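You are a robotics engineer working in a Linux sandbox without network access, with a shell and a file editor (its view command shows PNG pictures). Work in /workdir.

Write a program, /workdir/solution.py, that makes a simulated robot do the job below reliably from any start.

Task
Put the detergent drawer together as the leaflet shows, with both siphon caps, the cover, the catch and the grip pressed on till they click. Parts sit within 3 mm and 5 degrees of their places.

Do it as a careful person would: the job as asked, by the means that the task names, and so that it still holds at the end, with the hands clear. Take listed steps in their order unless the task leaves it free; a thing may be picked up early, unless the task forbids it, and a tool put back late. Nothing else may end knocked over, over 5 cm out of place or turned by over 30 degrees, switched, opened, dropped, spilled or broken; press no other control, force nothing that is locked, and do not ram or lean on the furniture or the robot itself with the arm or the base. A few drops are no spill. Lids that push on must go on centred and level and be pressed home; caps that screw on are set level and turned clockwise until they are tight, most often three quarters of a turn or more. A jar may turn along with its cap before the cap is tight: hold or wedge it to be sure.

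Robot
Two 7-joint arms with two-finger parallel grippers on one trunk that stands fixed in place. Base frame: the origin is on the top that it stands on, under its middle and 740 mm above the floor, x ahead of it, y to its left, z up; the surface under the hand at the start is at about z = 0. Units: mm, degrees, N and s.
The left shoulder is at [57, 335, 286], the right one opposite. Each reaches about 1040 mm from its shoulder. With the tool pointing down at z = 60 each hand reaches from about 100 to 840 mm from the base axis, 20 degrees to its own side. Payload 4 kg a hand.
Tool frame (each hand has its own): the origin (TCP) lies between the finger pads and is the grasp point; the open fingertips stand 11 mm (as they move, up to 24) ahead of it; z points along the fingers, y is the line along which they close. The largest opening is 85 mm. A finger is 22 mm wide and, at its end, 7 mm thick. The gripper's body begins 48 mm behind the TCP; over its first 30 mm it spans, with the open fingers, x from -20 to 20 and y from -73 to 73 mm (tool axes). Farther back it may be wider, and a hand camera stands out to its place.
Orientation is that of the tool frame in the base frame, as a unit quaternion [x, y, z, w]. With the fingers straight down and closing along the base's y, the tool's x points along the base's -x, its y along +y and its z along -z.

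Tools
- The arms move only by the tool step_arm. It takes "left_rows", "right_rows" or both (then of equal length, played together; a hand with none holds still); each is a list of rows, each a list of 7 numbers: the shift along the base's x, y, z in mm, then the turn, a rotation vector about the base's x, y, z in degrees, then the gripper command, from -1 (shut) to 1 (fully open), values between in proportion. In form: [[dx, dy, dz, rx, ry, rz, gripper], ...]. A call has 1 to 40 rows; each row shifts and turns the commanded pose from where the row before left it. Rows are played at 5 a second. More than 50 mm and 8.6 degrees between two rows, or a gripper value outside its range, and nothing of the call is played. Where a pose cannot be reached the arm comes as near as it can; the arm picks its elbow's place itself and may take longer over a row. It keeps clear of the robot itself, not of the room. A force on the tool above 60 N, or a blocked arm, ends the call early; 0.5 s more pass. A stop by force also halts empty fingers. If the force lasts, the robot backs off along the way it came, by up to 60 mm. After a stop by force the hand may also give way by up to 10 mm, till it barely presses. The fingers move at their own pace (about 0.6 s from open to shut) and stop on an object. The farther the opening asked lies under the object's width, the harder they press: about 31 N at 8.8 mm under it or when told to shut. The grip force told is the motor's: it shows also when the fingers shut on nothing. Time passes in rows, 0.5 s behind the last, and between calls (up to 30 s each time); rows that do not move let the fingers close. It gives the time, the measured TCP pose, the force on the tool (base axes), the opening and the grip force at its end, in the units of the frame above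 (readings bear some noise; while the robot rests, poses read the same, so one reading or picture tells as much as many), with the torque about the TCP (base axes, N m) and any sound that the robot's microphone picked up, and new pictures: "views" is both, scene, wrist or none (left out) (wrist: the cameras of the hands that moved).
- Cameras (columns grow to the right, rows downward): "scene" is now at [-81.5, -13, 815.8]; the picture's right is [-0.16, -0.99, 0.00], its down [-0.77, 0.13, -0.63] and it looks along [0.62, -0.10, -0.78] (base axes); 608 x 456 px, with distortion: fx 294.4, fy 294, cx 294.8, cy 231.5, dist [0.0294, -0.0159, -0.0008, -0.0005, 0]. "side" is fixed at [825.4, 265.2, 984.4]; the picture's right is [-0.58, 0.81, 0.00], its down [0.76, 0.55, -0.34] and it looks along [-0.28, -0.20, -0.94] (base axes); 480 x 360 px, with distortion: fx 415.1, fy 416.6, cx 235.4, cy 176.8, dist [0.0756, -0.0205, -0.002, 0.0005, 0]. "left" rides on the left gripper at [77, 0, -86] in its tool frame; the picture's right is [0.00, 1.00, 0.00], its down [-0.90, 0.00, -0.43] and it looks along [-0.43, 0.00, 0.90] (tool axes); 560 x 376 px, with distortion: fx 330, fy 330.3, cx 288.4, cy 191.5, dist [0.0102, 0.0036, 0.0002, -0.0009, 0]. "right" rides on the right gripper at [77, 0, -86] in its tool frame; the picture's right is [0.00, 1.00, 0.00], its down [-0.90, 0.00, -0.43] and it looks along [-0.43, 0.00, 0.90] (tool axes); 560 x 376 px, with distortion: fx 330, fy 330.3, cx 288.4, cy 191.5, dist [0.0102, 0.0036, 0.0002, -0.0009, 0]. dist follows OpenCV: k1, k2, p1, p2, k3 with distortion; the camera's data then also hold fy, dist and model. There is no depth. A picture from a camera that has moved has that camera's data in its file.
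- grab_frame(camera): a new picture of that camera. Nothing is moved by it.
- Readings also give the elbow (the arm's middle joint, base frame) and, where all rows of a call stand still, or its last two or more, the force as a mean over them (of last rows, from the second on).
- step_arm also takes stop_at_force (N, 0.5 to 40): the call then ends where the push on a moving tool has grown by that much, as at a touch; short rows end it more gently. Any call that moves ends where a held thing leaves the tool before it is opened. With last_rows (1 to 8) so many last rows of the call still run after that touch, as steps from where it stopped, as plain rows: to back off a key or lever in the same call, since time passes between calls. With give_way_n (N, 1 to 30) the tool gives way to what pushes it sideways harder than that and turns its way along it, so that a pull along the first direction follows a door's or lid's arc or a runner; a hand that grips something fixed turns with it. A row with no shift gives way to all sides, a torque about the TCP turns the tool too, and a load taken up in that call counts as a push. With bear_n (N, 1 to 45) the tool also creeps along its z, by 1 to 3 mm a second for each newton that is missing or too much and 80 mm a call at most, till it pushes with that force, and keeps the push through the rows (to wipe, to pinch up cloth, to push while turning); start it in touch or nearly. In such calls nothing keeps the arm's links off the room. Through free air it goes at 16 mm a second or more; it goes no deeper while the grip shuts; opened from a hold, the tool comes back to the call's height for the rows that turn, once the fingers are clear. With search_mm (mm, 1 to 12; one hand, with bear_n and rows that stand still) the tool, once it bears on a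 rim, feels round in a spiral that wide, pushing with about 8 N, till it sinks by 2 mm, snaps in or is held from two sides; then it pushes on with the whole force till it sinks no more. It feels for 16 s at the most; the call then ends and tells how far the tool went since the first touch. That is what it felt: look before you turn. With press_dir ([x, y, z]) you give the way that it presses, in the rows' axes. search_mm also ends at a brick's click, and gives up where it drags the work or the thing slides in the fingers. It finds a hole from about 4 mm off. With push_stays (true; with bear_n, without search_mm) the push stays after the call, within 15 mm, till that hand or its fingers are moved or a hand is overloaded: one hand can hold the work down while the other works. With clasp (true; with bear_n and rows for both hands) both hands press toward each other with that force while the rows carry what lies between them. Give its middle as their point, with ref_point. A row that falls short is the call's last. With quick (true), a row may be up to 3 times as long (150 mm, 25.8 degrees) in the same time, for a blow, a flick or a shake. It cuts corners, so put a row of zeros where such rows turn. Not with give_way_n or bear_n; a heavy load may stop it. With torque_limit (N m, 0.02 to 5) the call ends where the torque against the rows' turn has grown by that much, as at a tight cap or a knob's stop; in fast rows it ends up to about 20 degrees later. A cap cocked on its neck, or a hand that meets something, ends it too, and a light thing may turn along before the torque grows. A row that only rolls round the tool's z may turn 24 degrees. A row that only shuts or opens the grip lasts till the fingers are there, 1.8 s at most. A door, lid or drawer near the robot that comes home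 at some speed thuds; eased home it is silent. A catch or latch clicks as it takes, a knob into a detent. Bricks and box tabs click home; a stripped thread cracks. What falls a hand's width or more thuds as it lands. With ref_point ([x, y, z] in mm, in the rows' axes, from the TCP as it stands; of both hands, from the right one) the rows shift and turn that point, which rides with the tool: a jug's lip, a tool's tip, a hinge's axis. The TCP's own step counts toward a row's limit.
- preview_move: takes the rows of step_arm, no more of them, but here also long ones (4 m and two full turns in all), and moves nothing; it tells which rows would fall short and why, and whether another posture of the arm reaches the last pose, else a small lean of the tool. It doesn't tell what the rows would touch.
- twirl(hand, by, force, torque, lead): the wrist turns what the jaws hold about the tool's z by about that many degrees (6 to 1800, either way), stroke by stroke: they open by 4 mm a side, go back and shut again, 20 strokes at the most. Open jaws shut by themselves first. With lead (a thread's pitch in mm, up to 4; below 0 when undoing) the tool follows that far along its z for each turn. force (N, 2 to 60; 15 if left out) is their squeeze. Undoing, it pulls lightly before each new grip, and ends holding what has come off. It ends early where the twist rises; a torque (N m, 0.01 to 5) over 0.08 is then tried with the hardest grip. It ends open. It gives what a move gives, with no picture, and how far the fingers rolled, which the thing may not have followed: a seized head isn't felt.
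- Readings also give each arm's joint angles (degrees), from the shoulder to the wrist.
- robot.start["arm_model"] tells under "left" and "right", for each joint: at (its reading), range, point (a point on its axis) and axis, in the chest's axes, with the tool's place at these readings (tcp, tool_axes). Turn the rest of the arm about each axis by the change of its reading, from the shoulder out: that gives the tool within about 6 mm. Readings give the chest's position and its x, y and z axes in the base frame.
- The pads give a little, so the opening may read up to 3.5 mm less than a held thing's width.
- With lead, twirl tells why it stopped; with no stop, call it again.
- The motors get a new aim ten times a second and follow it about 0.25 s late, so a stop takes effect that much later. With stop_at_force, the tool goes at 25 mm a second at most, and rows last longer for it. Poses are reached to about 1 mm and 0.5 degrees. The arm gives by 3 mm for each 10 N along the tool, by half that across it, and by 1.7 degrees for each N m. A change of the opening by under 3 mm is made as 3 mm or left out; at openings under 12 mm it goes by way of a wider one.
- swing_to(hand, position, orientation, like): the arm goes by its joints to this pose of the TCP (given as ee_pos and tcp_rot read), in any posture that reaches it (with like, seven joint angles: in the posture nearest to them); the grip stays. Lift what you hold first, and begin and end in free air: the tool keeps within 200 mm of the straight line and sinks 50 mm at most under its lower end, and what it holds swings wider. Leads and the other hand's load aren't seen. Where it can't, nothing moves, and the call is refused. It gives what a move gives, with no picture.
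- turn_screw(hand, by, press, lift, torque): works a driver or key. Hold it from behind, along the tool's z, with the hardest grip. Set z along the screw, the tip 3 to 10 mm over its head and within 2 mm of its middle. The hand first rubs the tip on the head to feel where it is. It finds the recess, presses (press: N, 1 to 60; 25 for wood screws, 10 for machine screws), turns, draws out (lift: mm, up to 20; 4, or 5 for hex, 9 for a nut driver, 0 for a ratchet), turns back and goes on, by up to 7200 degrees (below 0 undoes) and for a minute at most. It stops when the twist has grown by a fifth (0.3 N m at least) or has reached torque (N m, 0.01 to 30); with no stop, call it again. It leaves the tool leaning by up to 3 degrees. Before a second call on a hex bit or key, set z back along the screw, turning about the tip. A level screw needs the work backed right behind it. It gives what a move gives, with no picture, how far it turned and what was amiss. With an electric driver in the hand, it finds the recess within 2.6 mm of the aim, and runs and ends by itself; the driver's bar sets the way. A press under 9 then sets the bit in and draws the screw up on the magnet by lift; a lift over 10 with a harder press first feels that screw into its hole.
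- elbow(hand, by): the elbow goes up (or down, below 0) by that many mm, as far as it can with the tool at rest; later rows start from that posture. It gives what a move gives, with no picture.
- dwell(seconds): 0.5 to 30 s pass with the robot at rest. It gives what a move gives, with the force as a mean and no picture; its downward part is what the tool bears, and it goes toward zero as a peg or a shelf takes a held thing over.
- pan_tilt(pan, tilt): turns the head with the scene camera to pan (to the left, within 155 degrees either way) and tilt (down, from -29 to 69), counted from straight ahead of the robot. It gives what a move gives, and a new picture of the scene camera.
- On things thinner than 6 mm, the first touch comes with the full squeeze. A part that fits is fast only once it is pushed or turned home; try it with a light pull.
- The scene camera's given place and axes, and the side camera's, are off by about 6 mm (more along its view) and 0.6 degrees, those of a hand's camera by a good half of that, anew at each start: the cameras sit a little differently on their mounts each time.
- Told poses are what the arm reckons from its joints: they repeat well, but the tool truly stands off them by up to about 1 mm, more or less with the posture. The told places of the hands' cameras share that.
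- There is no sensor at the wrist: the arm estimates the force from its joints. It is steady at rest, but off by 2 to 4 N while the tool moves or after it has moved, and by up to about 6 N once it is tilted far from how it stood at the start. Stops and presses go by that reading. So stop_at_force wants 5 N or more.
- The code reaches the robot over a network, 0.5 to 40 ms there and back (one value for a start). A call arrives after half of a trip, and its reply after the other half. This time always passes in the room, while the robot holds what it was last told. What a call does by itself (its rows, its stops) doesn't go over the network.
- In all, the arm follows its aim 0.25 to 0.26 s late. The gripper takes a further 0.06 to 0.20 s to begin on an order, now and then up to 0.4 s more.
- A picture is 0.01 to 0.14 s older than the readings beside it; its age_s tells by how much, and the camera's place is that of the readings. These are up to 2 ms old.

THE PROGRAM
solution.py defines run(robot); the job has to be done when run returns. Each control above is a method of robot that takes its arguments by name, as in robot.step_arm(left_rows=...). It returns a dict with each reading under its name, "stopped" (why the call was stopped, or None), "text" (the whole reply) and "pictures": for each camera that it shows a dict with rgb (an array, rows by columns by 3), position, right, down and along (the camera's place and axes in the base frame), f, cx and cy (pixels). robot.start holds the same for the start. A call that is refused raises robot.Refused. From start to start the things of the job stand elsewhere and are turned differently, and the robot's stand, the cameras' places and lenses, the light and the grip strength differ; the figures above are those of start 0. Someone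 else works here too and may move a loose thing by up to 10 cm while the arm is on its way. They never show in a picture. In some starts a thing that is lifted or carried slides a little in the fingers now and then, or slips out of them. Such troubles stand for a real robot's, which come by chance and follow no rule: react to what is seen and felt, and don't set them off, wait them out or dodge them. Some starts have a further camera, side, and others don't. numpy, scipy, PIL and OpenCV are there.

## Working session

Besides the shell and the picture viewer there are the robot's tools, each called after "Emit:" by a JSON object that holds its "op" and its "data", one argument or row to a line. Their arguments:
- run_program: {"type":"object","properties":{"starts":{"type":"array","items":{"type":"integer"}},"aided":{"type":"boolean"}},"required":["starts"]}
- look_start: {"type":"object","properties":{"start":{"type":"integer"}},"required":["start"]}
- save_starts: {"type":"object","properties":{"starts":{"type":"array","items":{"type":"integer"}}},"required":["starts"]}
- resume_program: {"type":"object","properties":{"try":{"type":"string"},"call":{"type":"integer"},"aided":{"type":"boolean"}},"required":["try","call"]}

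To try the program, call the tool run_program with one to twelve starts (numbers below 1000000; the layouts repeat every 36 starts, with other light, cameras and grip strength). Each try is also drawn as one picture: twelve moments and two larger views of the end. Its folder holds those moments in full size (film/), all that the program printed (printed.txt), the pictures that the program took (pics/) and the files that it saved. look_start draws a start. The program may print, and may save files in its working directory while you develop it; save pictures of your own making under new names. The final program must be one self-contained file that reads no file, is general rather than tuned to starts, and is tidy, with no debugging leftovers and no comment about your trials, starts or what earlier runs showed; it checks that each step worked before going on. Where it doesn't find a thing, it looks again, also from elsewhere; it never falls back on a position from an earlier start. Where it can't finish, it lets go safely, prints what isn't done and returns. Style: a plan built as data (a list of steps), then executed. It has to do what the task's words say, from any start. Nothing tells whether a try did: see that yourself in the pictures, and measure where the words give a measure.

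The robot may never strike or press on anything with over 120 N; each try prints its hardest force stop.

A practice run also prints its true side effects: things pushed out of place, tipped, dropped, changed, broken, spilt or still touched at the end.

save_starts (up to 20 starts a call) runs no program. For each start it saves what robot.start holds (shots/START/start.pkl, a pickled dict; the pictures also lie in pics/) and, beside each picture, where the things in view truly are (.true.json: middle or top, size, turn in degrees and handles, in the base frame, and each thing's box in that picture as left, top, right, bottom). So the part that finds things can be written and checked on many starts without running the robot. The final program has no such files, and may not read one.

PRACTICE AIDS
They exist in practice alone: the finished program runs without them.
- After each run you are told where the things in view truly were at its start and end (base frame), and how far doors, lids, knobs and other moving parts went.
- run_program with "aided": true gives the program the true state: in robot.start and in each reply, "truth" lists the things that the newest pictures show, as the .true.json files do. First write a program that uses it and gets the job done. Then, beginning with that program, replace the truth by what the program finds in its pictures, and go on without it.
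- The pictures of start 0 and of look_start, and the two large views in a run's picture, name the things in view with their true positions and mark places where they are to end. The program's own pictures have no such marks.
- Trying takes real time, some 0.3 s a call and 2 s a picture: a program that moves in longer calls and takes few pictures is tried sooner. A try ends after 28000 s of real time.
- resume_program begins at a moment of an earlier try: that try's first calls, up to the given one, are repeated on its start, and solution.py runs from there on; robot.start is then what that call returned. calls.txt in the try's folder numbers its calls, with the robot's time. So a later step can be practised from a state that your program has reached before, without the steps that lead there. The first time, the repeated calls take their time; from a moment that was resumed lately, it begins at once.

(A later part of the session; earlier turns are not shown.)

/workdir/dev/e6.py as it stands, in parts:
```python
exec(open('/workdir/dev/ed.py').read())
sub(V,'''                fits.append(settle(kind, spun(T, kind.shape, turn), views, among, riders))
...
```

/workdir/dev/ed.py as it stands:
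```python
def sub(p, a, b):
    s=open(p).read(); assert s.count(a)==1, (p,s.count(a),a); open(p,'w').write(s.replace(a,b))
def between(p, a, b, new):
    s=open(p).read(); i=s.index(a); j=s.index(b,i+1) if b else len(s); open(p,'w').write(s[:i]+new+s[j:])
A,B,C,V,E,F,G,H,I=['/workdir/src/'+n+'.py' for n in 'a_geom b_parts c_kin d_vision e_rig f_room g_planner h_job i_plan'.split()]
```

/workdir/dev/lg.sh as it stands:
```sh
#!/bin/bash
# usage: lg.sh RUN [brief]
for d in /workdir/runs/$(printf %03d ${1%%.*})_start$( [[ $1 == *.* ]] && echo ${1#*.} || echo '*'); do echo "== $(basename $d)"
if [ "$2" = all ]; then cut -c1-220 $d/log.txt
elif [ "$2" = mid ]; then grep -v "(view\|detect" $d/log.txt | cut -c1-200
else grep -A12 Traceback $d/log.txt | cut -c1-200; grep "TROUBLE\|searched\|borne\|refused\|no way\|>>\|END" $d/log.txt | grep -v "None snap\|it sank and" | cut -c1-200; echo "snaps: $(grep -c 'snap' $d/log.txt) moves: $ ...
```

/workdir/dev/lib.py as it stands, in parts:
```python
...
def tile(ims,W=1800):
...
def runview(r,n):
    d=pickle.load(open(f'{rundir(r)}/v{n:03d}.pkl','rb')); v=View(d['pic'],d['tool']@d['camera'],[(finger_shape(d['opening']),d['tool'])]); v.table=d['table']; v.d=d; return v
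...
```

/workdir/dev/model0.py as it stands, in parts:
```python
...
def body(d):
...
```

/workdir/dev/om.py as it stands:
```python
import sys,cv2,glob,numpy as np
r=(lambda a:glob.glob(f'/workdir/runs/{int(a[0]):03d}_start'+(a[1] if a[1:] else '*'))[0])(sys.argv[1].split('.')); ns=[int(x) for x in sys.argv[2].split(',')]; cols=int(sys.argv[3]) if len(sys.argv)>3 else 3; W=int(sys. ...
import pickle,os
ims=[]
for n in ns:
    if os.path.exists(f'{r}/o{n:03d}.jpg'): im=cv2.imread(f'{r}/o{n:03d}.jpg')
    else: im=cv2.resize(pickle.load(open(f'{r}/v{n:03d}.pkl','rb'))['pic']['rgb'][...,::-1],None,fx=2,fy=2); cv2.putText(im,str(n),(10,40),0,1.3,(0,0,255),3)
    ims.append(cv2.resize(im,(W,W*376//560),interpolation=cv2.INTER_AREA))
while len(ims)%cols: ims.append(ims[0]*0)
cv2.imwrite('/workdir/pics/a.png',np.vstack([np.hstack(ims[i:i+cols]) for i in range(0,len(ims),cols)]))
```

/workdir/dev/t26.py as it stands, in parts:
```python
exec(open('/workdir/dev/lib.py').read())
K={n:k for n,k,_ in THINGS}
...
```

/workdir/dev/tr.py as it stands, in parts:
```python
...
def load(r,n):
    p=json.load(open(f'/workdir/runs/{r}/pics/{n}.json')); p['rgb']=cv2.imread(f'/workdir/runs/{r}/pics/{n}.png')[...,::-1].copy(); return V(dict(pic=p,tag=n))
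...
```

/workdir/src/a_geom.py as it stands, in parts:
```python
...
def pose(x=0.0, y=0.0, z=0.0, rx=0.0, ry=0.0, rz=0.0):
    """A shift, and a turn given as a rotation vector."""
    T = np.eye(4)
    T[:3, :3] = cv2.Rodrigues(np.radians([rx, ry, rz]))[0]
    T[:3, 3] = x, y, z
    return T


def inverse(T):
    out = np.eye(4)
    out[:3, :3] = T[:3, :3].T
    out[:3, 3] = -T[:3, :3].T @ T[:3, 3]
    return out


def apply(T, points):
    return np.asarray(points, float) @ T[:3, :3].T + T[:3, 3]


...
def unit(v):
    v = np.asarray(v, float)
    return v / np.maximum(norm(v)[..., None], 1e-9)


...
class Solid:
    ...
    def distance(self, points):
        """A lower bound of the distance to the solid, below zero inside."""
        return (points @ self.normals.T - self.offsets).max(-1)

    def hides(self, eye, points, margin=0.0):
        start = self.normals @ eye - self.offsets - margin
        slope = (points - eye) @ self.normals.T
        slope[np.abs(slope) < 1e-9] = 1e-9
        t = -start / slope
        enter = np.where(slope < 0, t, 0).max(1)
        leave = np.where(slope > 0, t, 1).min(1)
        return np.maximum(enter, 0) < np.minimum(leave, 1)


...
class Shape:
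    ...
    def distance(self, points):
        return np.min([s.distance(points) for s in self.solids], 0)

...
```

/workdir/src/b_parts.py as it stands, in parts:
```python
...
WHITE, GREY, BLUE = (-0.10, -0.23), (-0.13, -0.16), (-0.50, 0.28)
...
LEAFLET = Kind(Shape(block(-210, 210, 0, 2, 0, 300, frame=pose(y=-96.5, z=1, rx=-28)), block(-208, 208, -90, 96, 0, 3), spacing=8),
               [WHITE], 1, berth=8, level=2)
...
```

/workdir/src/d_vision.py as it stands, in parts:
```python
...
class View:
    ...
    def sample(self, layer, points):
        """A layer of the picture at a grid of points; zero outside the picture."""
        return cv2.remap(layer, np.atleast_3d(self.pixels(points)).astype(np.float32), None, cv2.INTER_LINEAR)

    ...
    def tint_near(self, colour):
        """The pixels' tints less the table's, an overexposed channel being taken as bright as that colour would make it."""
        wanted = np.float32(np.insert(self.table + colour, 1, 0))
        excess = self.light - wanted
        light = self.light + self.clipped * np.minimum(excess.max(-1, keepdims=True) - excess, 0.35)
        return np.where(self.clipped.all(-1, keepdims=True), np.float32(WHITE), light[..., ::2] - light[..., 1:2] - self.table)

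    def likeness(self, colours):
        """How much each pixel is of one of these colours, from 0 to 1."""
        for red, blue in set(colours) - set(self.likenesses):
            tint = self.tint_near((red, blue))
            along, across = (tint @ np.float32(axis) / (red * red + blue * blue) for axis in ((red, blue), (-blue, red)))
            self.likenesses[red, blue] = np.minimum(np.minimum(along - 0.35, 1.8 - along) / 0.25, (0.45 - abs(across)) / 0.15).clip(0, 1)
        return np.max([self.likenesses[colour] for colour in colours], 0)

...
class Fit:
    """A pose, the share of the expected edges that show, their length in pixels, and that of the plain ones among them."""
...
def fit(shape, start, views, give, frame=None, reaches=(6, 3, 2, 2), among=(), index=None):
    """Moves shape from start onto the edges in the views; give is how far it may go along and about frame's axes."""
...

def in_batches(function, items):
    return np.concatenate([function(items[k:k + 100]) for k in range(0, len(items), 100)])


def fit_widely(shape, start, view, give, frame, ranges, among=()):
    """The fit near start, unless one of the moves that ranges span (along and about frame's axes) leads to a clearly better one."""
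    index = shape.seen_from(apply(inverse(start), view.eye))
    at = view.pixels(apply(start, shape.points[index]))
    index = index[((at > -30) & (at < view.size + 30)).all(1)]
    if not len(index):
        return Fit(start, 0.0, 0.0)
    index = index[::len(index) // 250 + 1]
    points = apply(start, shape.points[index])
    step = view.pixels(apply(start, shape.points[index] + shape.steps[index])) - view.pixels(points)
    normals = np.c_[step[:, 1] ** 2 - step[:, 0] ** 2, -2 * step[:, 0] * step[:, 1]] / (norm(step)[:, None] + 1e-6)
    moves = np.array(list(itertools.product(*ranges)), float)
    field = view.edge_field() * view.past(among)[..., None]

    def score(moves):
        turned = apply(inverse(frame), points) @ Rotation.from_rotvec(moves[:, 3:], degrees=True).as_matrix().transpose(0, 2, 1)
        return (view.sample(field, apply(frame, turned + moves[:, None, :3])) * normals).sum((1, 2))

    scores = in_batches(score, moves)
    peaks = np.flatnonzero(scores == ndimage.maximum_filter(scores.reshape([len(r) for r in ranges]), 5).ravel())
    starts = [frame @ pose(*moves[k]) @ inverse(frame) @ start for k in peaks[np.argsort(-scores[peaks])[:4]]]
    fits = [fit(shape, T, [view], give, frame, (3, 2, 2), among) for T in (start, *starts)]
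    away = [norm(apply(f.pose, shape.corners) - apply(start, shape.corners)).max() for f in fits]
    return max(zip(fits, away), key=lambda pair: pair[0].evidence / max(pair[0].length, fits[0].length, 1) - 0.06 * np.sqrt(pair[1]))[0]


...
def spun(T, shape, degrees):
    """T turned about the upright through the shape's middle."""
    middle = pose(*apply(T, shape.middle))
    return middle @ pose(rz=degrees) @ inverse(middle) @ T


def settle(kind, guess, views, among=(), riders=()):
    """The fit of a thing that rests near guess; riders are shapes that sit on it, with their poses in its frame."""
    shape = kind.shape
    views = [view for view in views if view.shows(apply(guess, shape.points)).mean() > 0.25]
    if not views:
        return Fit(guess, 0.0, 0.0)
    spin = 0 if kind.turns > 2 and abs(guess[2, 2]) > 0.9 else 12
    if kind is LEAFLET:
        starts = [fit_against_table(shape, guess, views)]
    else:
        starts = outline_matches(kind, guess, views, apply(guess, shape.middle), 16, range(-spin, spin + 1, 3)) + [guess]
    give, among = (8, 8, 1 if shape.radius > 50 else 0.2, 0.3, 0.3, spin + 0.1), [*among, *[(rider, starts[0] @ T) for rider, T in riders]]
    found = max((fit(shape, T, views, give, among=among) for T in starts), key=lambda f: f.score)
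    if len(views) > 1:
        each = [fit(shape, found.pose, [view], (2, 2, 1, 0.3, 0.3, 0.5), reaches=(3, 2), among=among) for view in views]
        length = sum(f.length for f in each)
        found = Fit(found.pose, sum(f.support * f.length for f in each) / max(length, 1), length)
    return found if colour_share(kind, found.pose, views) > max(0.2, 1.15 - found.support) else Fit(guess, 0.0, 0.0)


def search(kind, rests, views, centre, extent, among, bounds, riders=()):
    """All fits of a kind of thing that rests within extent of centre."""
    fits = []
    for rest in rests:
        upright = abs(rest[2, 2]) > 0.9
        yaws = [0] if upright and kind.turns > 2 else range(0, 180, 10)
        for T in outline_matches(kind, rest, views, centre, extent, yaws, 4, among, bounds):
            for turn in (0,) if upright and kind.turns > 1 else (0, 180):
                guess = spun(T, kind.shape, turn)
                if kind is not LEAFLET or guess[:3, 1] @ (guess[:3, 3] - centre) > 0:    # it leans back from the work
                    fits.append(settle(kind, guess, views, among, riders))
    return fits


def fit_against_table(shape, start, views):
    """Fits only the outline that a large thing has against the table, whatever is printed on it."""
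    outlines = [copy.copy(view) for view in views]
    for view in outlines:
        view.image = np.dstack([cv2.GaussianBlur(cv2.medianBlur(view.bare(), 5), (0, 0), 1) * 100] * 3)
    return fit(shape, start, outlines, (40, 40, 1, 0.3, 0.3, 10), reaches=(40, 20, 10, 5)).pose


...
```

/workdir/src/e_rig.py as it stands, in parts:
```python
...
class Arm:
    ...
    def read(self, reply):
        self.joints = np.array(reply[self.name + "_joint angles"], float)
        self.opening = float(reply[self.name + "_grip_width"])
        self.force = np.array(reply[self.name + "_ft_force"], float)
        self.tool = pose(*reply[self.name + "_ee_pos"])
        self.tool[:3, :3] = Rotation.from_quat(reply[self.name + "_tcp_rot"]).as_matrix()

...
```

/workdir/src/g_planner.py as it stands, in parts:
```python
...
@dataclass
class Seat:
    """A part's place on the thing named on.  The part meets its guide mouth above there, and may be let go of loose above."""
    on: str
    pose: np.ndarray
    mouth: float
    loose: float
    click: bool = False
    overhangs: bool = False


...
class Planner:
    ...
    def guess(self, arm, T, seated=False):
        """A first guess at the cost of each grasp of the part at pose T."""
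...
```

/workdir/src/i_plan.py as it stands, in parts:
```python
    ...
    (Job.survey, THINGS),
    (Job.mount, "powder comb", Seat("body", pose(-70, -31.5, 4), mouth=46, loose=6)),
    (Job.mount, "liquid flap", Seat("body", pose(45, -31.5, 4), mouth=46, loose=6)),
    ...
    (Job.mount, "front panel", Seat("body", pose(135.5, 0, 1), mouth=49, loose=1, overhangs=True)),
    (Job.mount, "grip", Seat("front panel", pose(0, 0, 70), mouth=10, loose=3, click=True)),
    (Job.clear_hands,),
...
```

```bash
cd /workdir && for s in 32 33; do dev/lg.sh 20.$s all | grep -v "(view" | cut -c1-190 | sed -n '11,42p'; done; dev/lg.sh 20.24 all | grep -v "(view" | cut -c1-250 | head -30
```

```text
[21 41s] detect second siphon cap [(0.92, 127, array([ 667., -186.,    9.])), (0.92, 126, array([ 667., -186.,    9.])), (0.92, 126, array([ 667., -186.,    9.]))]
[21 41s] detect grip [(0.9, 362, array([197., -82.,   8.])), (0.8, 281, array([196., -87.,   8.])), (0.74, 233, array([199., -73.,   8.]))]
[21 41s] MOVE powder comb left 7 7 28 True [400.71  57.29   2.84]
[25 73s] sight powder comb 0.93 343 [ 0.83  0.94 -0.04] [-0.16 -0.05 -0.18]
[29 78s] gripped 28.2 28 [0.38 0.53 0.2 ] [-2.  -0.6  0.3]
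[33 82s]    TRUE 9 powder comb tool [ 0.68 -0.9  -0.49] world [-0.42 -1.08  0.39] tilt 0 0 down [0.13 0.   0.99]
[38 89s]    TRUE 10 powder comb tool [ 0.3  -0.48 -1.24] world [ 0.32 -0.58  1.19] tilt 0 0 down [0.13 0.   0.99]
[38 89s] in hand 0.81 431 28.2 [-0.17 -0.04 -0.49] [ 0.13 -0.68 -0.12]
[38 89s] measure body 0.9 2647 [0.44 0.73 0.85] [-0.33  0.04  0.07]
[38 89s] off 0.25
[41 93s]    TRUE 11 powder comb tool [ 1.03  0.14 -1.26] world [-0.49 -1.06  1.13] tilt 1 1 down [ 0.11 -0.    0.99]
[41 93s] in hand 0.84 431 28.2 [-0.19 -0.05 -0.46] [ 0.12 -0.74 -0.09]
[41 93s] measure body 0.88 2720 [ 0.35 -0.06  0.26] [ 0.02 -0.09 -0.04]
[41 93s] off 0.22
[43 102s] pushed [-0.4   0.58 -0.61] [-1.6  0.2  1.5] 0 None
[47 106s] measure body 0.89 3134 [-0.65 -1.01 -0.21] [-0.    0.    0.33]
[47 106s] check 0.66 289 [-0.58  0.43 -0.18] [-0.11  0.06  0.12]
[52 113s] measure body 0.91 2498 [ 0.09 -0.71  0.27] [-0.   -0.12 -0.04]
[52 113s] check 0.68 227 [-0.48  0.31  0.01] [-0.13 -0.16  0.6 ]
[52 113s] TROUBLE the powder comb is not home
[54 115s] detect stand []
[54 115s] detect powder comb []
[57 118s] detect stand [(0.68, 97, array([657.,  -5.,   9.]))]
[57 118s] detect powder comb []
[75 142s] detect stand [(0.78, 512, array([664.,   3.,   9.]))]
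[75 142s] detect powder comb []
[93 170s] detect stand [(0.88, 472, array([664.,   3.,   9.]))]
[93 170s] detect powder comb []
[93 170s] TROUBLE the powder comb is nowhere to be seen
[95 174s] detect stand [(0.85, 101, array([665.,   3.,   9.]))]
[95 174s] detect powder comb []
[98 178s] detect stand [(0.67, 91, array([656.,  -5.,   9.]))]
[21 41s] detect second siphon cap [(0.95, 165, array([ 666., -115.,    9.])), (0.95, 165, array([ 666., -115.,    9.])), (0.94, 164, array([ 666., -115.,    9.]))]
[21 41s] detect grip [(0.86, 353, array([367., -95.,   8.])), (0.74, 247, array([ 370., -100.,    8.])), (0.67, 196, array([361., -83.,   8.]))]
[21 41s] MOVE powder comb left 30 30 28 True [552.35 227.03   4.13]
[25 73s] sight powder comb 0.87 379 [ 1.11  1.59 -0.03] [0.01 0.07 0.13]
[29 78s] gripped 27.9 28 [0.64 0.04 0.2 ] [-0.2 -0.8  0.6]
[33 82s]    TRUE 9 powder comb tool [ 2.18  1.03 -1.06] world [-2.63 -0.03 -0.18] tilt 0 0 down [0.5  0.   0.86]
[35 87s]   >> swing_to stopped (left hand): the held thing left the tool; the commanded pose is now the measured one None
[35 87s] TROUBLE the powder comb has left the fingers
[38 90s] detect stand [(0.81, 158, array([815.,  68.,   7.])), (0.69, 103, array([835.,  77.,   8.]))]
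[38 90s] detect powder comb []
[43 97s] detect stand []
[43 97s] detect powder comb []
[61 122s] detect stand [(0.85, 427, array([817.,  80.,   9.]))]
[61 122s] detect powder comb []
[79 147s] detect stand [(0.86, 544, array([817.,  81.,   9.]))]
[79 147s] detect powder comb []
[79 147s] TROUBLE the powder comb is nowhere to be seen
[81 151s] detect stand []
[81 151s] detect powder comb []
[84 154s] detect stand [(0.65, 66, array([816.,  84.,   9.]))]
[84 154s] detect powder comb []
[102 178s] detect stand [(0.85, 434, array([817.,  80.,   9.]))]
[102 178s] detect powder comb []
[120 204s] detect stand [(0.87, 560, array([818.,  81.,   9.]))]
[120 204s] detect powder comb []
[120 204s] TROUBLE the powder comb is nowhere to be seen
[122 209s] detect stand []
[122 209s] detect powder comb []
[125 212s] detect stand [(0.68, 74, array([816.,  84.,   9.]))]
[125 212s] detect powder comb []
[143 236s] detect stand [(0.84, 428, array([818.,  80.,   9.]))]
[143 236s] detect powder comb []
== 020_start24
[21 42s] detect leaflet [(0.83, 675, array([ 523., -269.,  133.]))]
[21 42s] detect body [(0.73, 1277, array([500., 155.,  26.])), (0.84, 1235, array([505., 149.,  27.]))]
[21 42s] detect stand [(0.88, 398, array([729.,  94.,  10.])), (0.61, 120, array([905.,  66.,   8.]))]
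[21 42s] detect liquid flap [(0.82, 124, array([704.,  96.,  39.]))]
[21 42s] detect powder comb [(0.86, 163, array([753.,  86.,  39.]))]
[21 42s] detect softener cover [(0.88, 735, array([533., -75.,  16.]))]
[21 42s] detect front panel [(0.91, 531, array([267., 205.,  39.])), (0.77, 370, array([260., 201.,  39.])), (0.64, 245, array([289., 171.,  40.]))]
[21 42s] detect release catch [(0.91, 150, array([329.,  75.,  10.])), (0.9, 148, array([329.,  75.,  10.])), (0.9, 146, array([329.,  75.,  10.]))]
[21 42s] detect first siphon cap [(0.82, 128, array([714., -61.,   9.])), (0.81, 125, array([715., -60.,   9.])), (0.82, 108, array([774., -71.,   9.]))]
[21 42s] detect second siphon cap [(0.82, 108, array([774., -71.,   9.])), (0.82, 106, array([774., -71.,   9.])), (0.82, 106, array([774., -71.,   9.]))]
[21 42s] detect grip [(0.81, 278, array([ 306., -112.,    8.])), (0.77, 261, array([ 312., -115.,    8.]))]
[21 42s] MOVE powder comb left 8 8 28 True [571.42 116.93   4.09]
[26 76s] sight powder comb 0.94 287 [-3.11  1.96  0.03] [-0.08 -0.19  0.58]
[30 81s] gripped 27.9 28 [-0.39  0.44  0.01] [ 0.  -0.6  0.9]
[34 84s]    TRUE 9 powder comb tool [1.2  1.18 1.29] world [ 1.11 -1.42 -1.12] tilt 0 0 down [-0.13 -0.    0.99]
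[39 90s]    TRUE 10 powder comb tool [2.28 1.28 1.36] world [ 0.55 -2.71 -1.03] tilt 0 0 down [-0.14 -0.    0.99]
[39 90s] in hand 0.81 340 27.9 [ 1.3   0.02 -1.54] [ 0.03 -1.36 -0.09]
[39 90s] measure body 0.72 2030 [-1.62  1.03  3.61] [-0.09 -0.23 -0.12]
[39 90s] off 2.24
[42 94s]    TRUE 11 powder comb tool [1.69 1.06 1.77] world [ 0.39 -2.18 -1.49] tilt 1 1 down [-0.15  0.    0.99]
[42 94s] in hand 0.74 339 27.9 [ 1.32  0.03 -1.44] [-0.01 -1.52 -0.05]
[42 94s] measure body 0.78 1925 [ 0.07  0.19 -0.11] [ 0.04 -0.07 -0.  ]
[42 94s] off 0.39
[44 103s] pushed [-0.34  0.04 -1.05] [-1.6  0.1  0.3] 0 None
[48 107s] measure body 0.79 2170 [-0.58  0.66  0.01] [0.16 0.06 0.02]
[48 107s] check 0.73 248 [-0.83  0.1  -0.05] [-0.6  -0.46  0.  ]
[48 107s] MOVE liquid flap left 7 8 28 True [496.85 208.08   7.68]
[52 114s] sight liquid flap 0.94 289 [-2.39  1.52  0.04] [-0.11 -0.06  0.5 ]
[56 120s] gripped 27.9 28 [-0.27  0.18  0.97] [-0.2 -1.   0.9]
```

```bash
cd /workdir && dev/lg.sh 20.25 mid | sed -n '/MOVE grip/,$p' | cut -c1-190| head -40; dev/lg.sh 20 | cut -c1-150 | grep -v "nowhere\|no grasp"
```

```text
[313 602s] MOVE grip left 0 1 20 True [508.21  74.29  70.73]
[318 614s] sight grip 0.92 413 [-0.32  0.06 -0.09] [-0.04 -0.2  -0.11]
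[318 614s] hole 0.0
[322 619s] gripped 20.0 20 [ 0.18  0.27 -0.53] [-1.8 -0.2 -0.4]
[326 623s]    TRUE 54 drawer grip tool [-0.27 -0.12 -0.09] world [-0.24  0.17  0.09] tilt 0 0 down [ 0. -0.  1.]
[329 626s]    TRUE 55 drawer grip tool [ 0.07 -0.59  0.21] world [ 0.41  0.44 -0.21] tilt 0 0 down [ 0. -0.  1.]
[329 626s] in hand 0.88 429 20.0 [-0.55  0.02  0.9 ] [0.01 0.02 0.03]
[329 626s] measure front panel 0.98 295 [-0.03 -0.24  0.08] [ 0.02 -0.01 -0.76]
[329 626s] off 1.46
[332 630s]    TRUE 56 drawer grip tool [-0.01 -0.03  0.11] world [ 0.01  0.03 -0.11] tilt 0 0 down [ 0. -0.  1.]
[332 630s] in hand 0.9 431 20.0 [-0.88  0.04  1.65] [0.01 0.06 0.02]
[332 630s] measure front panel 0.55 291 [-0.42 -0.28  1.64] [ 0.19 -0.35  0.17]
[332 630s] TROUBLE the front panel is not where it was
[335 634s]    TRUE 57 drawer grip tool [-0.77 -0.2  -0.19] world [-0.49  0.63  0.19] tilt 0 0 down [ 0. -0.  1.]
[339 639s]    TRUE 58 drawer grip tool [-0.09 -0.26  0.35] world [ 0.24  0.29 -0.24] tilt 33 33 down [-0.4   0.37  0.84]
[339 639s] MOVE grip left 33 0 20.0 True [523.23  94.68  70.94]
[343 644s]    TRUE 59 drawer grip tool [ 0.29 -0.23 -0.49] world [0.37 0.01 0.49] tilt 0 0 down [ 0. -0.  1.]
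[343 644s] in hand 0.89 431 20.0 [-0.84  0.01  1.49] [ 0.01  0.08 -0.02]
[343 644s] measure front panel 0.58 338 [-15.49  -3.22  -3.67] [-0.01 -0.05  1.41]
[343 644s] TROUBLE the front panel is not where it was
[345 646s]    TRUE 60 drawer grip tool [ 0.3  -0.23 -0.59] world [0.38 0.01 0.59] tilt 0 0 down [ 0. -0.  1.]
[349 651s]    TRUE 61 drawer grip tool [-0.09 -0.42 -0.39] world [-0.08  0.36  0.44] tilt 33 33 down [-0.4   0.37  0.84]
[354 660s]    TRUE 62 drawer grip tool [-0.21  0.23 -0.13] world [-0.22  0.24 -0.06] tilt 33 33 down [-0.4   0.37  0.84]
[359 666s]    TRUE 63 drawer grip tool [-0.64 -0.04 -0.31] world [0.38 0.6  0.02] tilt 33 33 down [-0.4   0.38  0.84]
[363 670s]    TRUE 64 drawer grip tool [-0.6  -0.68  1.23] world [ 1.15  0.01 -1.01] tilt 33 33 down [-0.4   0.38  0.83]
[366 673s]    TRUE 65 drawer grip tool [-0.85 -0.16  1.07] world [ 0.87  0.35 -1.  ] tilt 46 47 down [-0.43  0.59  0.69]
[370 678s]    TRUE 66 drawer grip tool [-1.26 -0.3   1.29] world [ 0.5   0.96 -1.46] tilt 33 33 down [-0.4   0.38  0.84]
[374 682s]    TRUE 67 drawer grip tool [-1.18 -0.43  1.15] world [ 0.98  0.56 -1.27] tilt 33 33 down [-0.4   0.38  0.84]
[378 691s]    TRUE 68 drawer grip tool [-1.35 -0.17  1.87] world [ 1.01  0.42 -2.04] tilt 33 33 down [-0.4   0.37  0.84]
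[383 697s]    TRUE 69 drawer grip tool [-0.87 -0.07  1.5 ] world [ 0.48 -0.55 -1.58] tilt 33 33 down [-0.4   0.38  0.84]
[387 702s]    TRUE 70 drawer grip tool [-1.06 -0.2   1.  ] world [ 0.87  0.1  -1.18] tilt 33 33 down [-0.4   0.38  0.84]
[390 705s]    TRUE 71 drawer grip tool [-0.64 -0.45  1.49] world [ 1.3  -0.31 -1.02] tilt 43 43 down [-0.31  0.6   0.73]
[394 710s]    TRUE 72 drawer grip tool [-0.84  0.12  1.07] world [ 0.18  0.45 -1.27] tilt 33 33 down [-0.4   0.38  0.84]
[398 715s]    TRUE 73 drawer grip tool [-0.89 -0.25  1.91] world [ 1.03 -0.01 -1.85] tilt 33 33 down [-0.39  0.38  0.84]
[398 715s] MOVE grip left 33 0 20.0 True [496.3   58.02  70.59]
[402 727s]    TRUE 74 drawer grip tool [-0.99 -0.48  1.61] world [-0.51  0.98 -1.61] tilt 0 0 down [ 0. -0.  1.]
[402 727s] in hand 0.92 430 20.0 [-0.98 -0.07  1.66] [-0.01 -0.07 -0.05]
[402 727s] measure front panel 0.61 256 [-0.96  3.72 -1.66] [0.04 0.05 0.21]
[402 727s] off 3.99
[405 730s]    TRUE 75 drawer grip tool [-1.05 -0.07  1.01] world [-0.8   0.68 -1.01] tilt 0 0 down [ 0. -0.  1.]
== 020_start17
[259 526s] END cpu 182.38 pics 42
snaps: 3 moves: 7
== 020_start18
[111 219s] TROUBLE the first siphon cap lies otherwise than planned
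[184 355s] searched [ 0.75 -0.25  3.08] [-0.9 -1.   2.6] 0
[305 590s] TROUBLE the release catch is not where it was
[327 620s] searched [-0.64 -0.04  0.5 ] [-0.8  1.2  1.5] 3
[384 717s]   >> step_arm stopped in row 14 (right hand): the force on the tool changed by as much as was asked; the commanded pose now lies on the row
[388 728s] END cpu 121.47 pics 64
snaps: 5 moves: 14
== 020_start24
[95 188s]   >> swing_to stopped (left hand): the held thing left the tool; the commanded pose is now the measured one None
[95 188s] TROUBLE the first siphon cap has left the fingers
[172 320s] TROUBLE the first siphon cap is not home
[421 660s] END cpu 107.93 pics 117
snaps: 0 moves: 5
== 020_start25
[233 469s] searched [1.29 0.29 3.33] [-0.5  0.4  5.2] 2
[276 539s] searched [ 0.82 -1.02  0.38] [-2.3  0.6 -0.2] 3
[332 630s] TROUBLE the front panel is not where it was
[343 644s] TROUBLE the front panel is not where it was
[405 730s] TROUBLE the front panel is not where it was
[441 785s] TROUBLE the front panel is not where it was
[473 830s]   >> swing_to stopped (left hand): the held thing left the tool; the commanded pose is now the measured one thud
[498 865s] TROUBLE the grip lies otherwise than planned
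[500 874s] END cpu 132.26 pics 100
snaps: 4 moves: 14
== 020_start27
[215 407s] searched [-1.54 -1.16 -1.17] [1.8 1.5 0.9] 4
[282 504s] END cpu 88.16 pics 49
snaps: 5 moves: 8
== 020_start28
[282 526s] searched [-1.3  -0.6  -2.42] [1.9 0.2 8.2] 4
[323 586s] END cpu 92.04 pics 54
snaps: 5 moves: 9
== 020_start30
[173 350s] searched [0.09 0.52 1.46] [0.2 0.  5.6] 1
[244 474s] searched [-0.16 -0.88 -0.12] [-0.3 -0.3 -2.9] 3
[279 536s] searched [-3.58 -2.24 -2.09] [-0.7 -0.1 -1.6] 4
[305 568s]   >> step_arm stopped in row 15 (left hand): the force on the tool changed by as much as was asked; the commanded pose now lies on the row'
[308 574s] END cpu 87.57 pics 52
snaps: 5 moves: 9
== 020_start31
[231 478s] TROUBLE the softener cover is not where it was
[322 616s] searched [ 0.67 -0.43 -2.68] [0.5 0.7 1. ] 4
[363 684s] END cpu 131.68 pics 61
snaps: 5 moves: 12
== 020_start32
[52 113s] TROUBLE the powder comb is not home
[340 532s] END cpu 113.25 pics 112
snaps: 0 moves: 1
== 020_start33
[35 87s]   >> swing_to stopped (left hand): the held thing left the tool; the commanded pose is now the measured one None
[35 87s] TROUBLE the powder comb has left the fingers
[326 498s] END cpu 101.66 pics 108
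snaps: 0 moves: 1
== 020_start34
[274 502s] searched [0.81 0.83 0.79] [-0.3  2.4  3.4] 5
[278 510s] END cpu 90.47 pics 49
snaps: 5 moves: 8
== 020_start35
[264 465s] searched [ 0.68 -0.2   0.09] [ 0.9  0.9 -0.1] 3
[335 581s] END cpu 95.87 pics 56
snaps: 5 moves: 10
```

```bash
cd /workdir && python dev/om.py 20.32 12,13 2 800 && cp pics/a.png pics/b1.png && python dev/om.py 20.33 10,11 2 800 && cp pics/a.png pics/b2.png && python dev/om.py 20.25 55,56 2 800 && python -c "
import cv2,numpy as np
ims=[cv2.imread(f'/workdir/pics/{n}.png') for n in ('b1','b2','a')]; print([i.shape for i in ims]); cv2.imwrite('/workdir/pics/a.png',np.vstack(ims))"; grep "TRUE\|left the" runs/020_start33/log.txt | head -3; python - <<'EOF'
import pickle
d=pickle.load(open('/workdir/runs/020_start33/v011.pkl','rb'))
print([ t for t in d['truth'] if 'comb' in t['name']])
EOF
```

```text
[(537, 1600, 3), (537, 1600, 3), (537, 1600, 3)]
[33 82s]    TRUE 9 powder comb tool [ 2.18  1.03 -1.06] world [-2.63 -0.03 -0.18] tilt 0 0 down [0.5  0.   0.86]
[35 87s]   >> swing_to stopped (left hand): the held thing left the tool; the commanded pose is now the measured one None
[35 87s] TROUBLE the powder comb has left the fingers
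[{'name': 'powder comb', 'centre': [611.0, 205.0, 53.0], 'size': [4.0, 59.0, 66.0], 'yaw': -135.0, 'tilt': 61, 'foot_top_z': [11.0, 95.0]}]
```

View /workdir/pics/a.png

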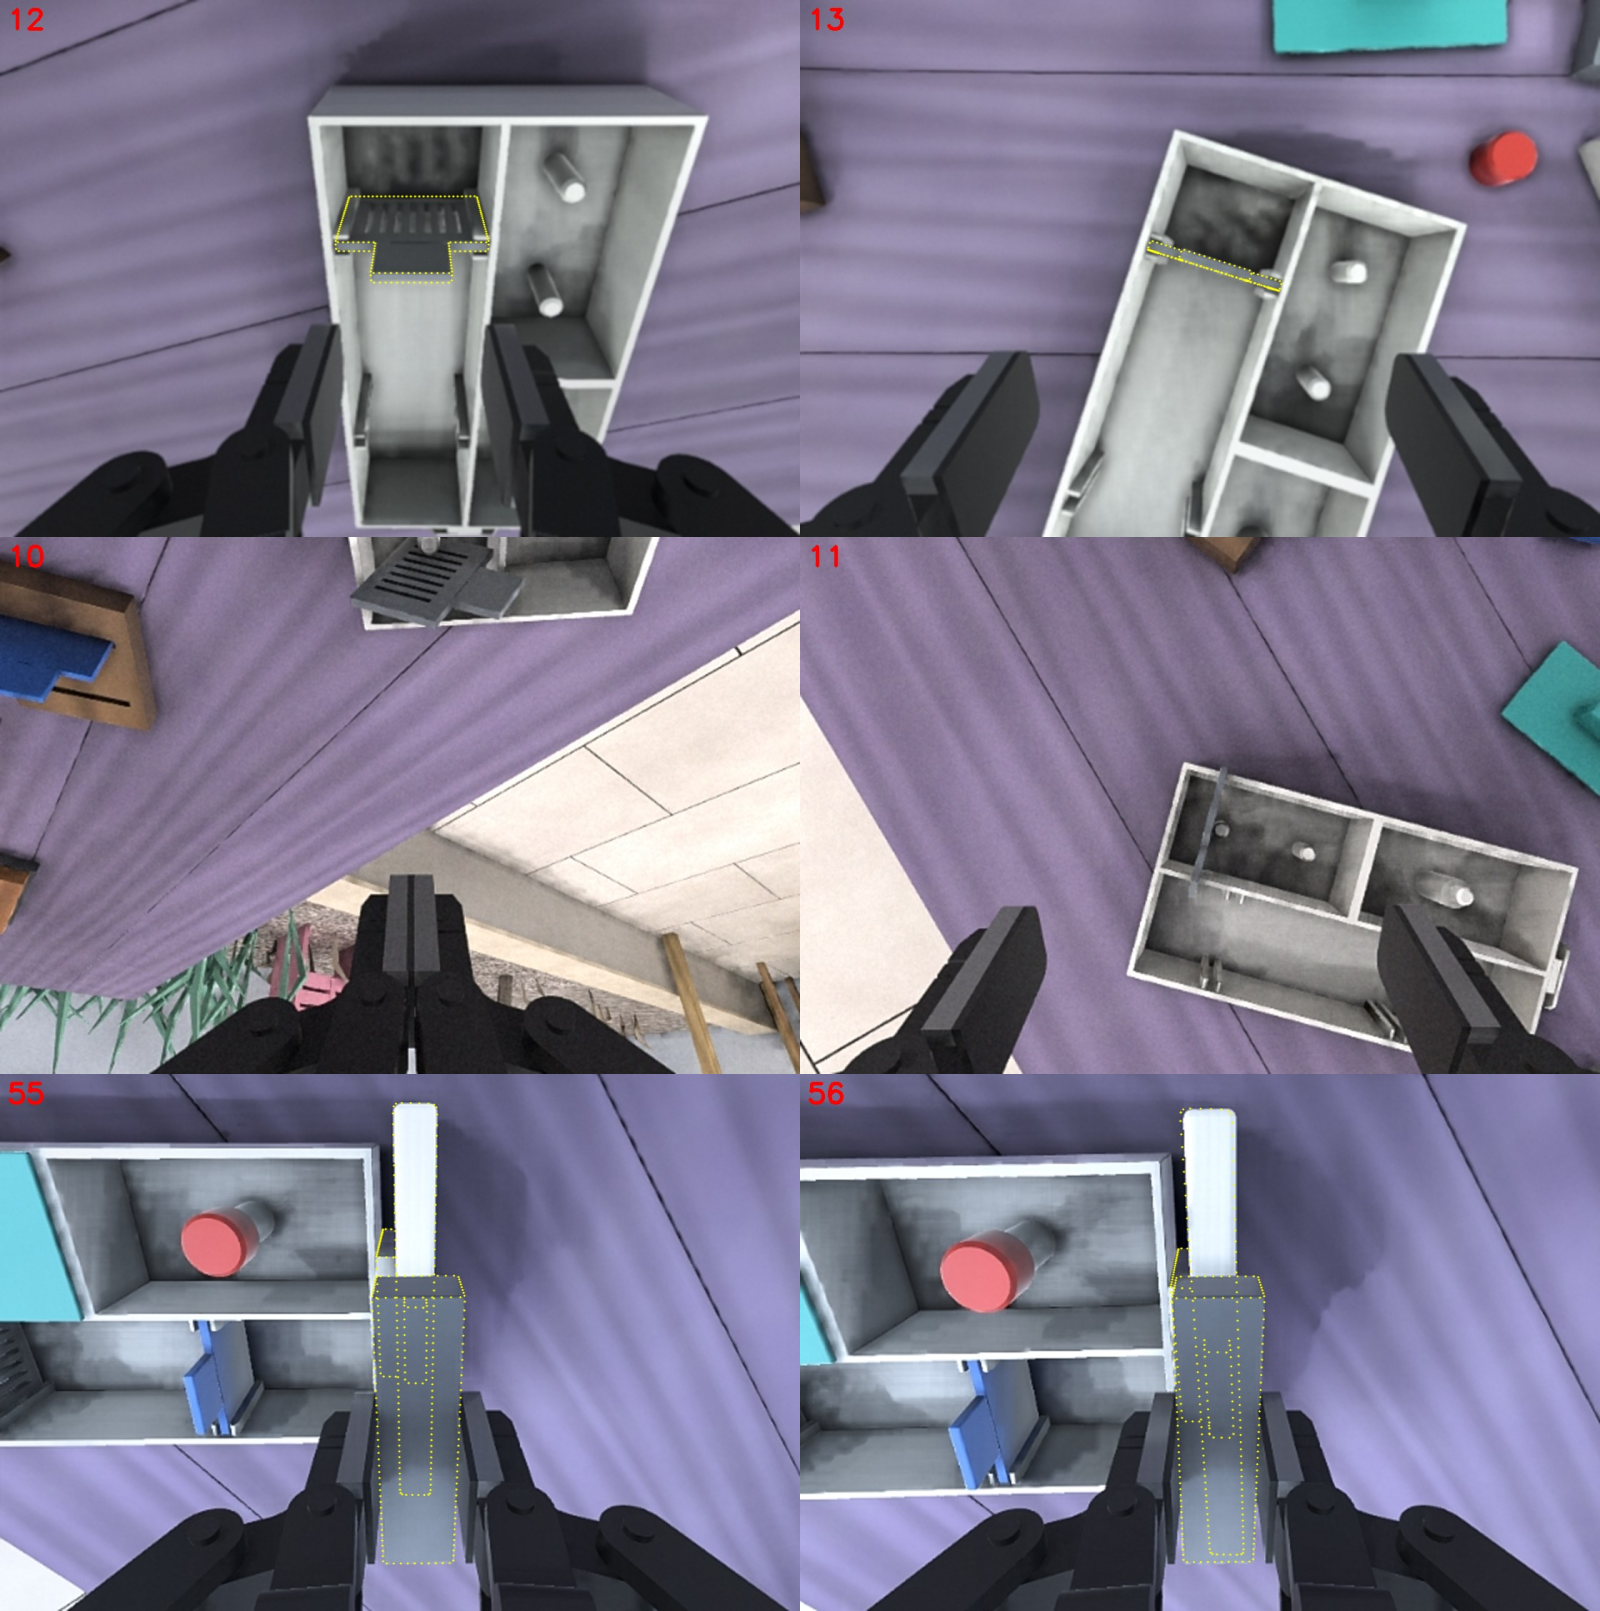

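```bash
cd /workdir && cat > dev/t29.py <<'EOF'
exec(open('/workdir/dev/lib.py').read())
ims=[]
for r,n in (('20.32',12),('20.33',10),('20.25',55),('20.30',12),('20.34',12),('20.18',12),('20.27',17),('19.22',12),('18.9',12),('18.12',12),('18.7',12),('18.15',12)):
    v=runview(r,n); t=cv2.GaussianBlur(v.tint_near(GREY),(0,0),1); d=np.subtract(GREY,WHITE); s=(t-WHITE)@d/(d@d)
    rgb=np.asarray(v.lens['rgb'])[...,::-1]; m=cv2.applyColorMap(np.uint8((s*80+80).clip(0,255)),cv2.COLORMAP_JET); m=np.uint8(m*v.likeness([GREY,WHITE])[...,None])
    ims+=[cv2.resize(np.hstack([rgb,m]),None,fx=.56,fy=.56,interpolation=cv2.INTER_AREA)]
cv2.imwrite('pics/a.png',tile(ims,1900))
EOF
python dev/t29.py
```

```text
(no output)
```

View /workdir/pics/a.png

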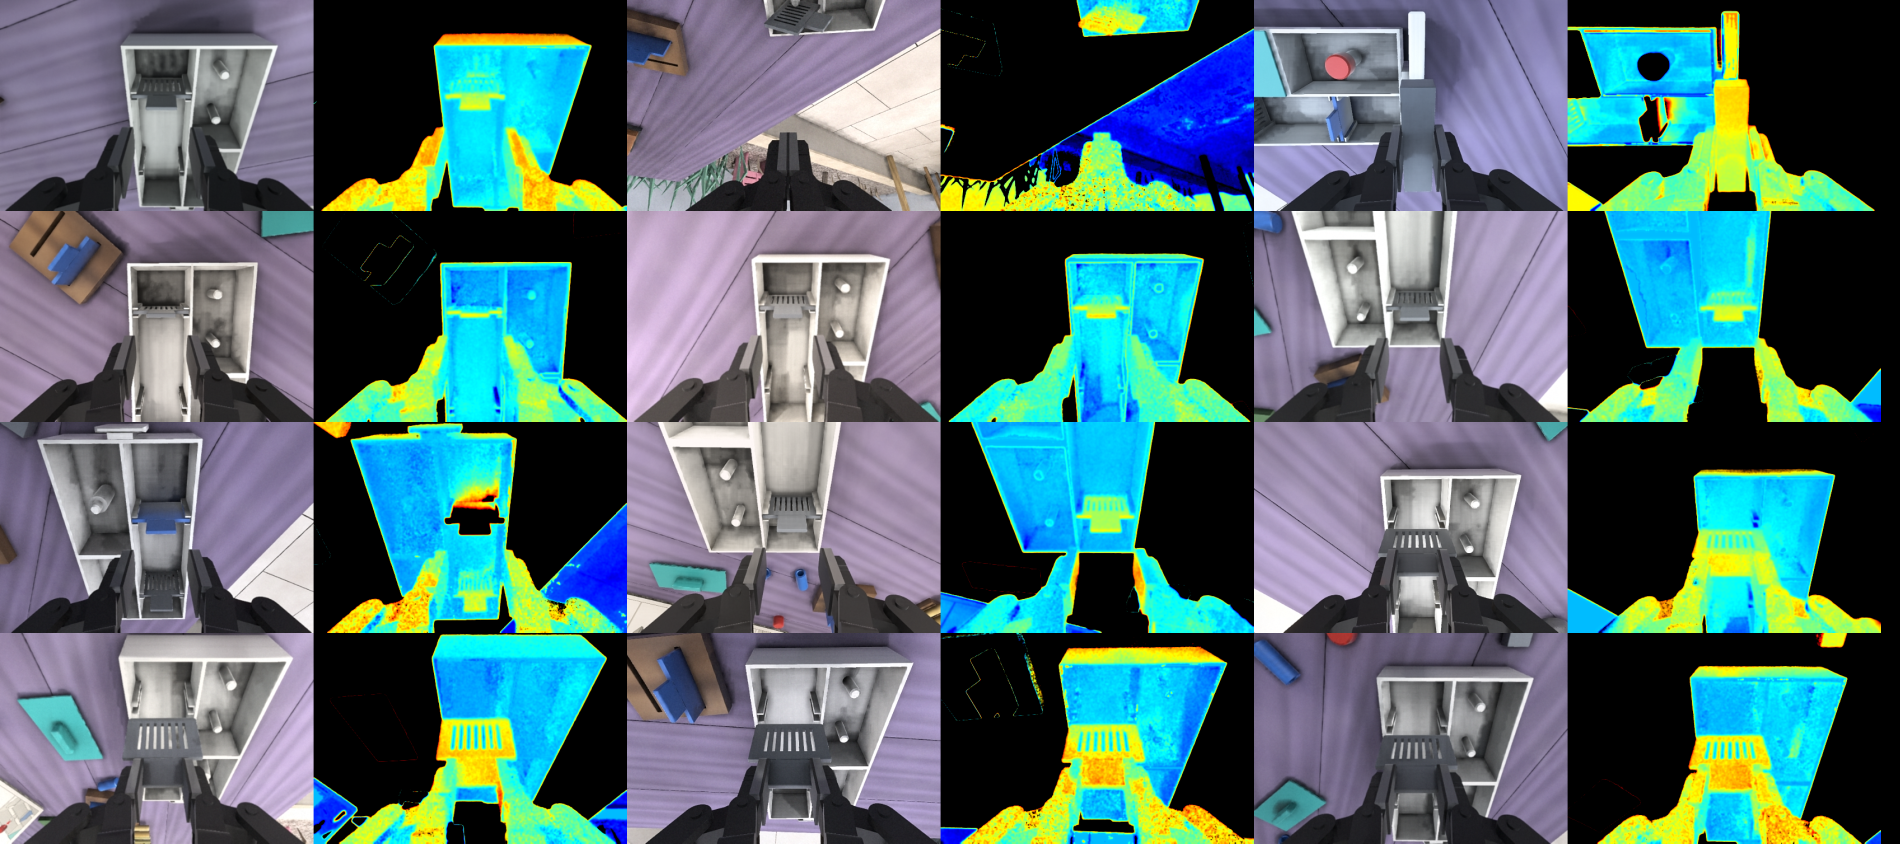

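```bash
cd /workdir && cat > /tmp/e4.py <<'EOF'
exec(open('/workdir/dev/ed.py').read())
# ---- all seats are on the body
between(G,"class Seat:","    pose: np.ndarray",'''class Seat:
    """A part's place on the body.  The part meets its guide mouth above there, and may be let go of loose above."""
''')
s=open(I).read().replace('Seat("body", ','Seat(').replace('Seat("front panel", pose(0, 0, 70)','Seat(pose(135.5, 0, 71)'); open(I,'w').write(s)

# ---- shapes: points that fill them
sub(A,'''    def hides(self, eye, points, margin=0.0):
        return np.any(''','''    @functools.cached_property
    def filling(self):
        """Points spread evenly through the thing, and the volume that each stands for."""
        points = np.random.default_rng(0).uniform(self.low, self.high, (3000, 3))
        return points[self.distance(points) < 0], np.prod(self.high - self.low) / len(points)

    def hides(self, eye, points, margin=0.0):
        return np.any(''')

# ---- vision
between(V,"def in_batches(","def fit_widely",'''def in_batches(function, items, size=100):
    return np.concatenate([function(items[k:k + size]) for k in range(0, len(items), size)])


''')
between(V,"    if len(views) > 1:\n        each","    return found if colour_share","    found = rated(shape, found, views, among)\n")
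sub(V,'''def settle(kind,''','''def rated(shape, found, views, among):
    """A fit to several views, judged by each on its own, as the cameras' poses are a little off."""
    if len(views) < 2:
        return found
    each = [fit(shape, found.pose, [view], (2, 2, 1, 0.3, 0.3, 0.5), reaches=(3, 2), among=among) for view in views]
    length = sum(f.length for f in each)
    return Fit(found.pose, sum(f.support * f.length for f in each) / max(length, 1), length)


def settle(kind,''')
between(V,"            for turn in (0,) if upright","def fit_against_table",'''            guesses = [spun(T, kind.shape, turn) for turn in ((0,) if upright and kind.turns > 1 else (0, 180))]
            if kind is LEAFLET:    # it leans back from the work
                guesses = [max(guesses, key=lambda guess: guess[:3, 1] @ (guess[:3, 3] - centre))]
            fits.append(max((settle(kind, guess, views, among, riders) for guess in guesses), key=lambda f: f.support))
    return fits


def coloured_cells(kind, views, cells, among):
    """For each of a grid of points, how surely all views that see it show the kind's colour there."""
    likes, shown = [], []
    for view in views:
        like = view.likeness(kind.colours)
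        if kind.colours == [GREY]:
            step = np.subtract(GREY, WHITE)
            like = like * ((cv2.GaussianBlur(view.tint_near(GREY), (0, 0), 1) - WHITE) @ step / (step @ step) * 2.5 - 0.75).clip(0, 1)
        likes.append(view.sample(cv2.morphologyEx(np.float32(like), cv2.MORPH_CLOSE, np.ones((5, 5))), cells))
        shown.append(view.sample(view.open, cells) > 0.9)
    likes, shown = np.array(likes), np.array(shown)
    likely = (likes * shown > 0.3).sum(0) > 1
    for view, seen in zip(views, shown):
        for shape, T in among if likely.any() else ():
            hides = functools.partial(shape.hides, apply(inverse(T), view.eye), margin=0.5)
            seen[likely] &= ~in_batches(hides, apply(inverse(T), cells[likely]), 10000)
    return np.where(shown, likes, 1).min(0) * likely * (shown.sum(0) > 1)


def search_tumbled(kind, views, centre, among, guesses):
    """Fits of a thing that may lie anyhow near centre, in or against others: a swarm of poses climbs into its colour."""
    shape, cell, size, random = kind.shape, 2.5, (128, 128, 54), np.random.default_rng(0)
    corner = np.r_[centre[:2] - 160, -5]
    cells = corner + cell * np.moveaxis(np.indices(size), 0, -1)
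    matter = coloured_cells(kind, views, cells.reshape(-1, size[2], 3), among).reshape(size) * (cells[..., 2] >= 0)
    if matter.sum() < 5:
        return []
    rim = random.permutation(len(shape.points))[:80]
    outward = unit(shape.faces[rim].sum(1))
    points = np.vstack([shape.points[rim] - 1.5 * outward, shape.filling[0][:80], shape.points[rim] + 4 * outward]) - shape.middle
    weights = np.repeat((1, 1, -1.5), 80)

    def score(poses):
        at = (points @ Rotation.from_quat(poses[:, 3:]).as_matrix().transpose(0, 2, 1) + poses[:, None, :3] - corner) / cell
        return ndimage.map_coordinates(matter, np.moveaxis(at, -1, 0), order=1) @ weights

    swarm = np.c_[random.choice(cells.reshape(-1, 3), 6000, p=matter.ravel() / matter.sum()), unit(random.normal(size=(6000, 4)))]
    scores = in_batches(score, swarm, 500)
    for stride in np.geomspace(1, 0.15, 48):
        moved = swarm + stride * random.normal(size=swarm.shape) * np.repeat((4, 0.1), (3, 4)) * (random.random(swarm.shape) < 0.5)
        better = in_batches(score, moved, 500)
        swarm[better > scores], scores = moved[better > scores], np.maximum(better, scores)
        best = np.argsort(-scores)[:int(0.9 * len(scores))]
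        swarm, scores = swarm[best], scores[best]
    starts = [pose(*p[:3], *Rotation.from_quat(p[3:]).as_rotvec(degrees=True)) @ pose(*-shape.middle) for p in swarm[:20]]
    fits = [fit(shape, T, views, (4, 4, 4, 8, 8, 8), reaches=(6, 4, 3, 2), among=among) for T in (*starts, *guesses)]
    fits = [f for f in fits if score(np.r_[apply(f.pose, shape.middle), Rotation.from_matrix(f.pose[:3, :3]).as_quat()][None])[0] > 0.5 * scores[0]]
    return [rated(shape, f, views, among) for f in sorted(fits, key=lambda f: -f.score)[:3]]


''')
EOF
python /tmp/e4.py; grep -n "seat.on\|\.on\b\|base" src/h_job.py src/g_planner.py | wc -l
```

```text
30
```

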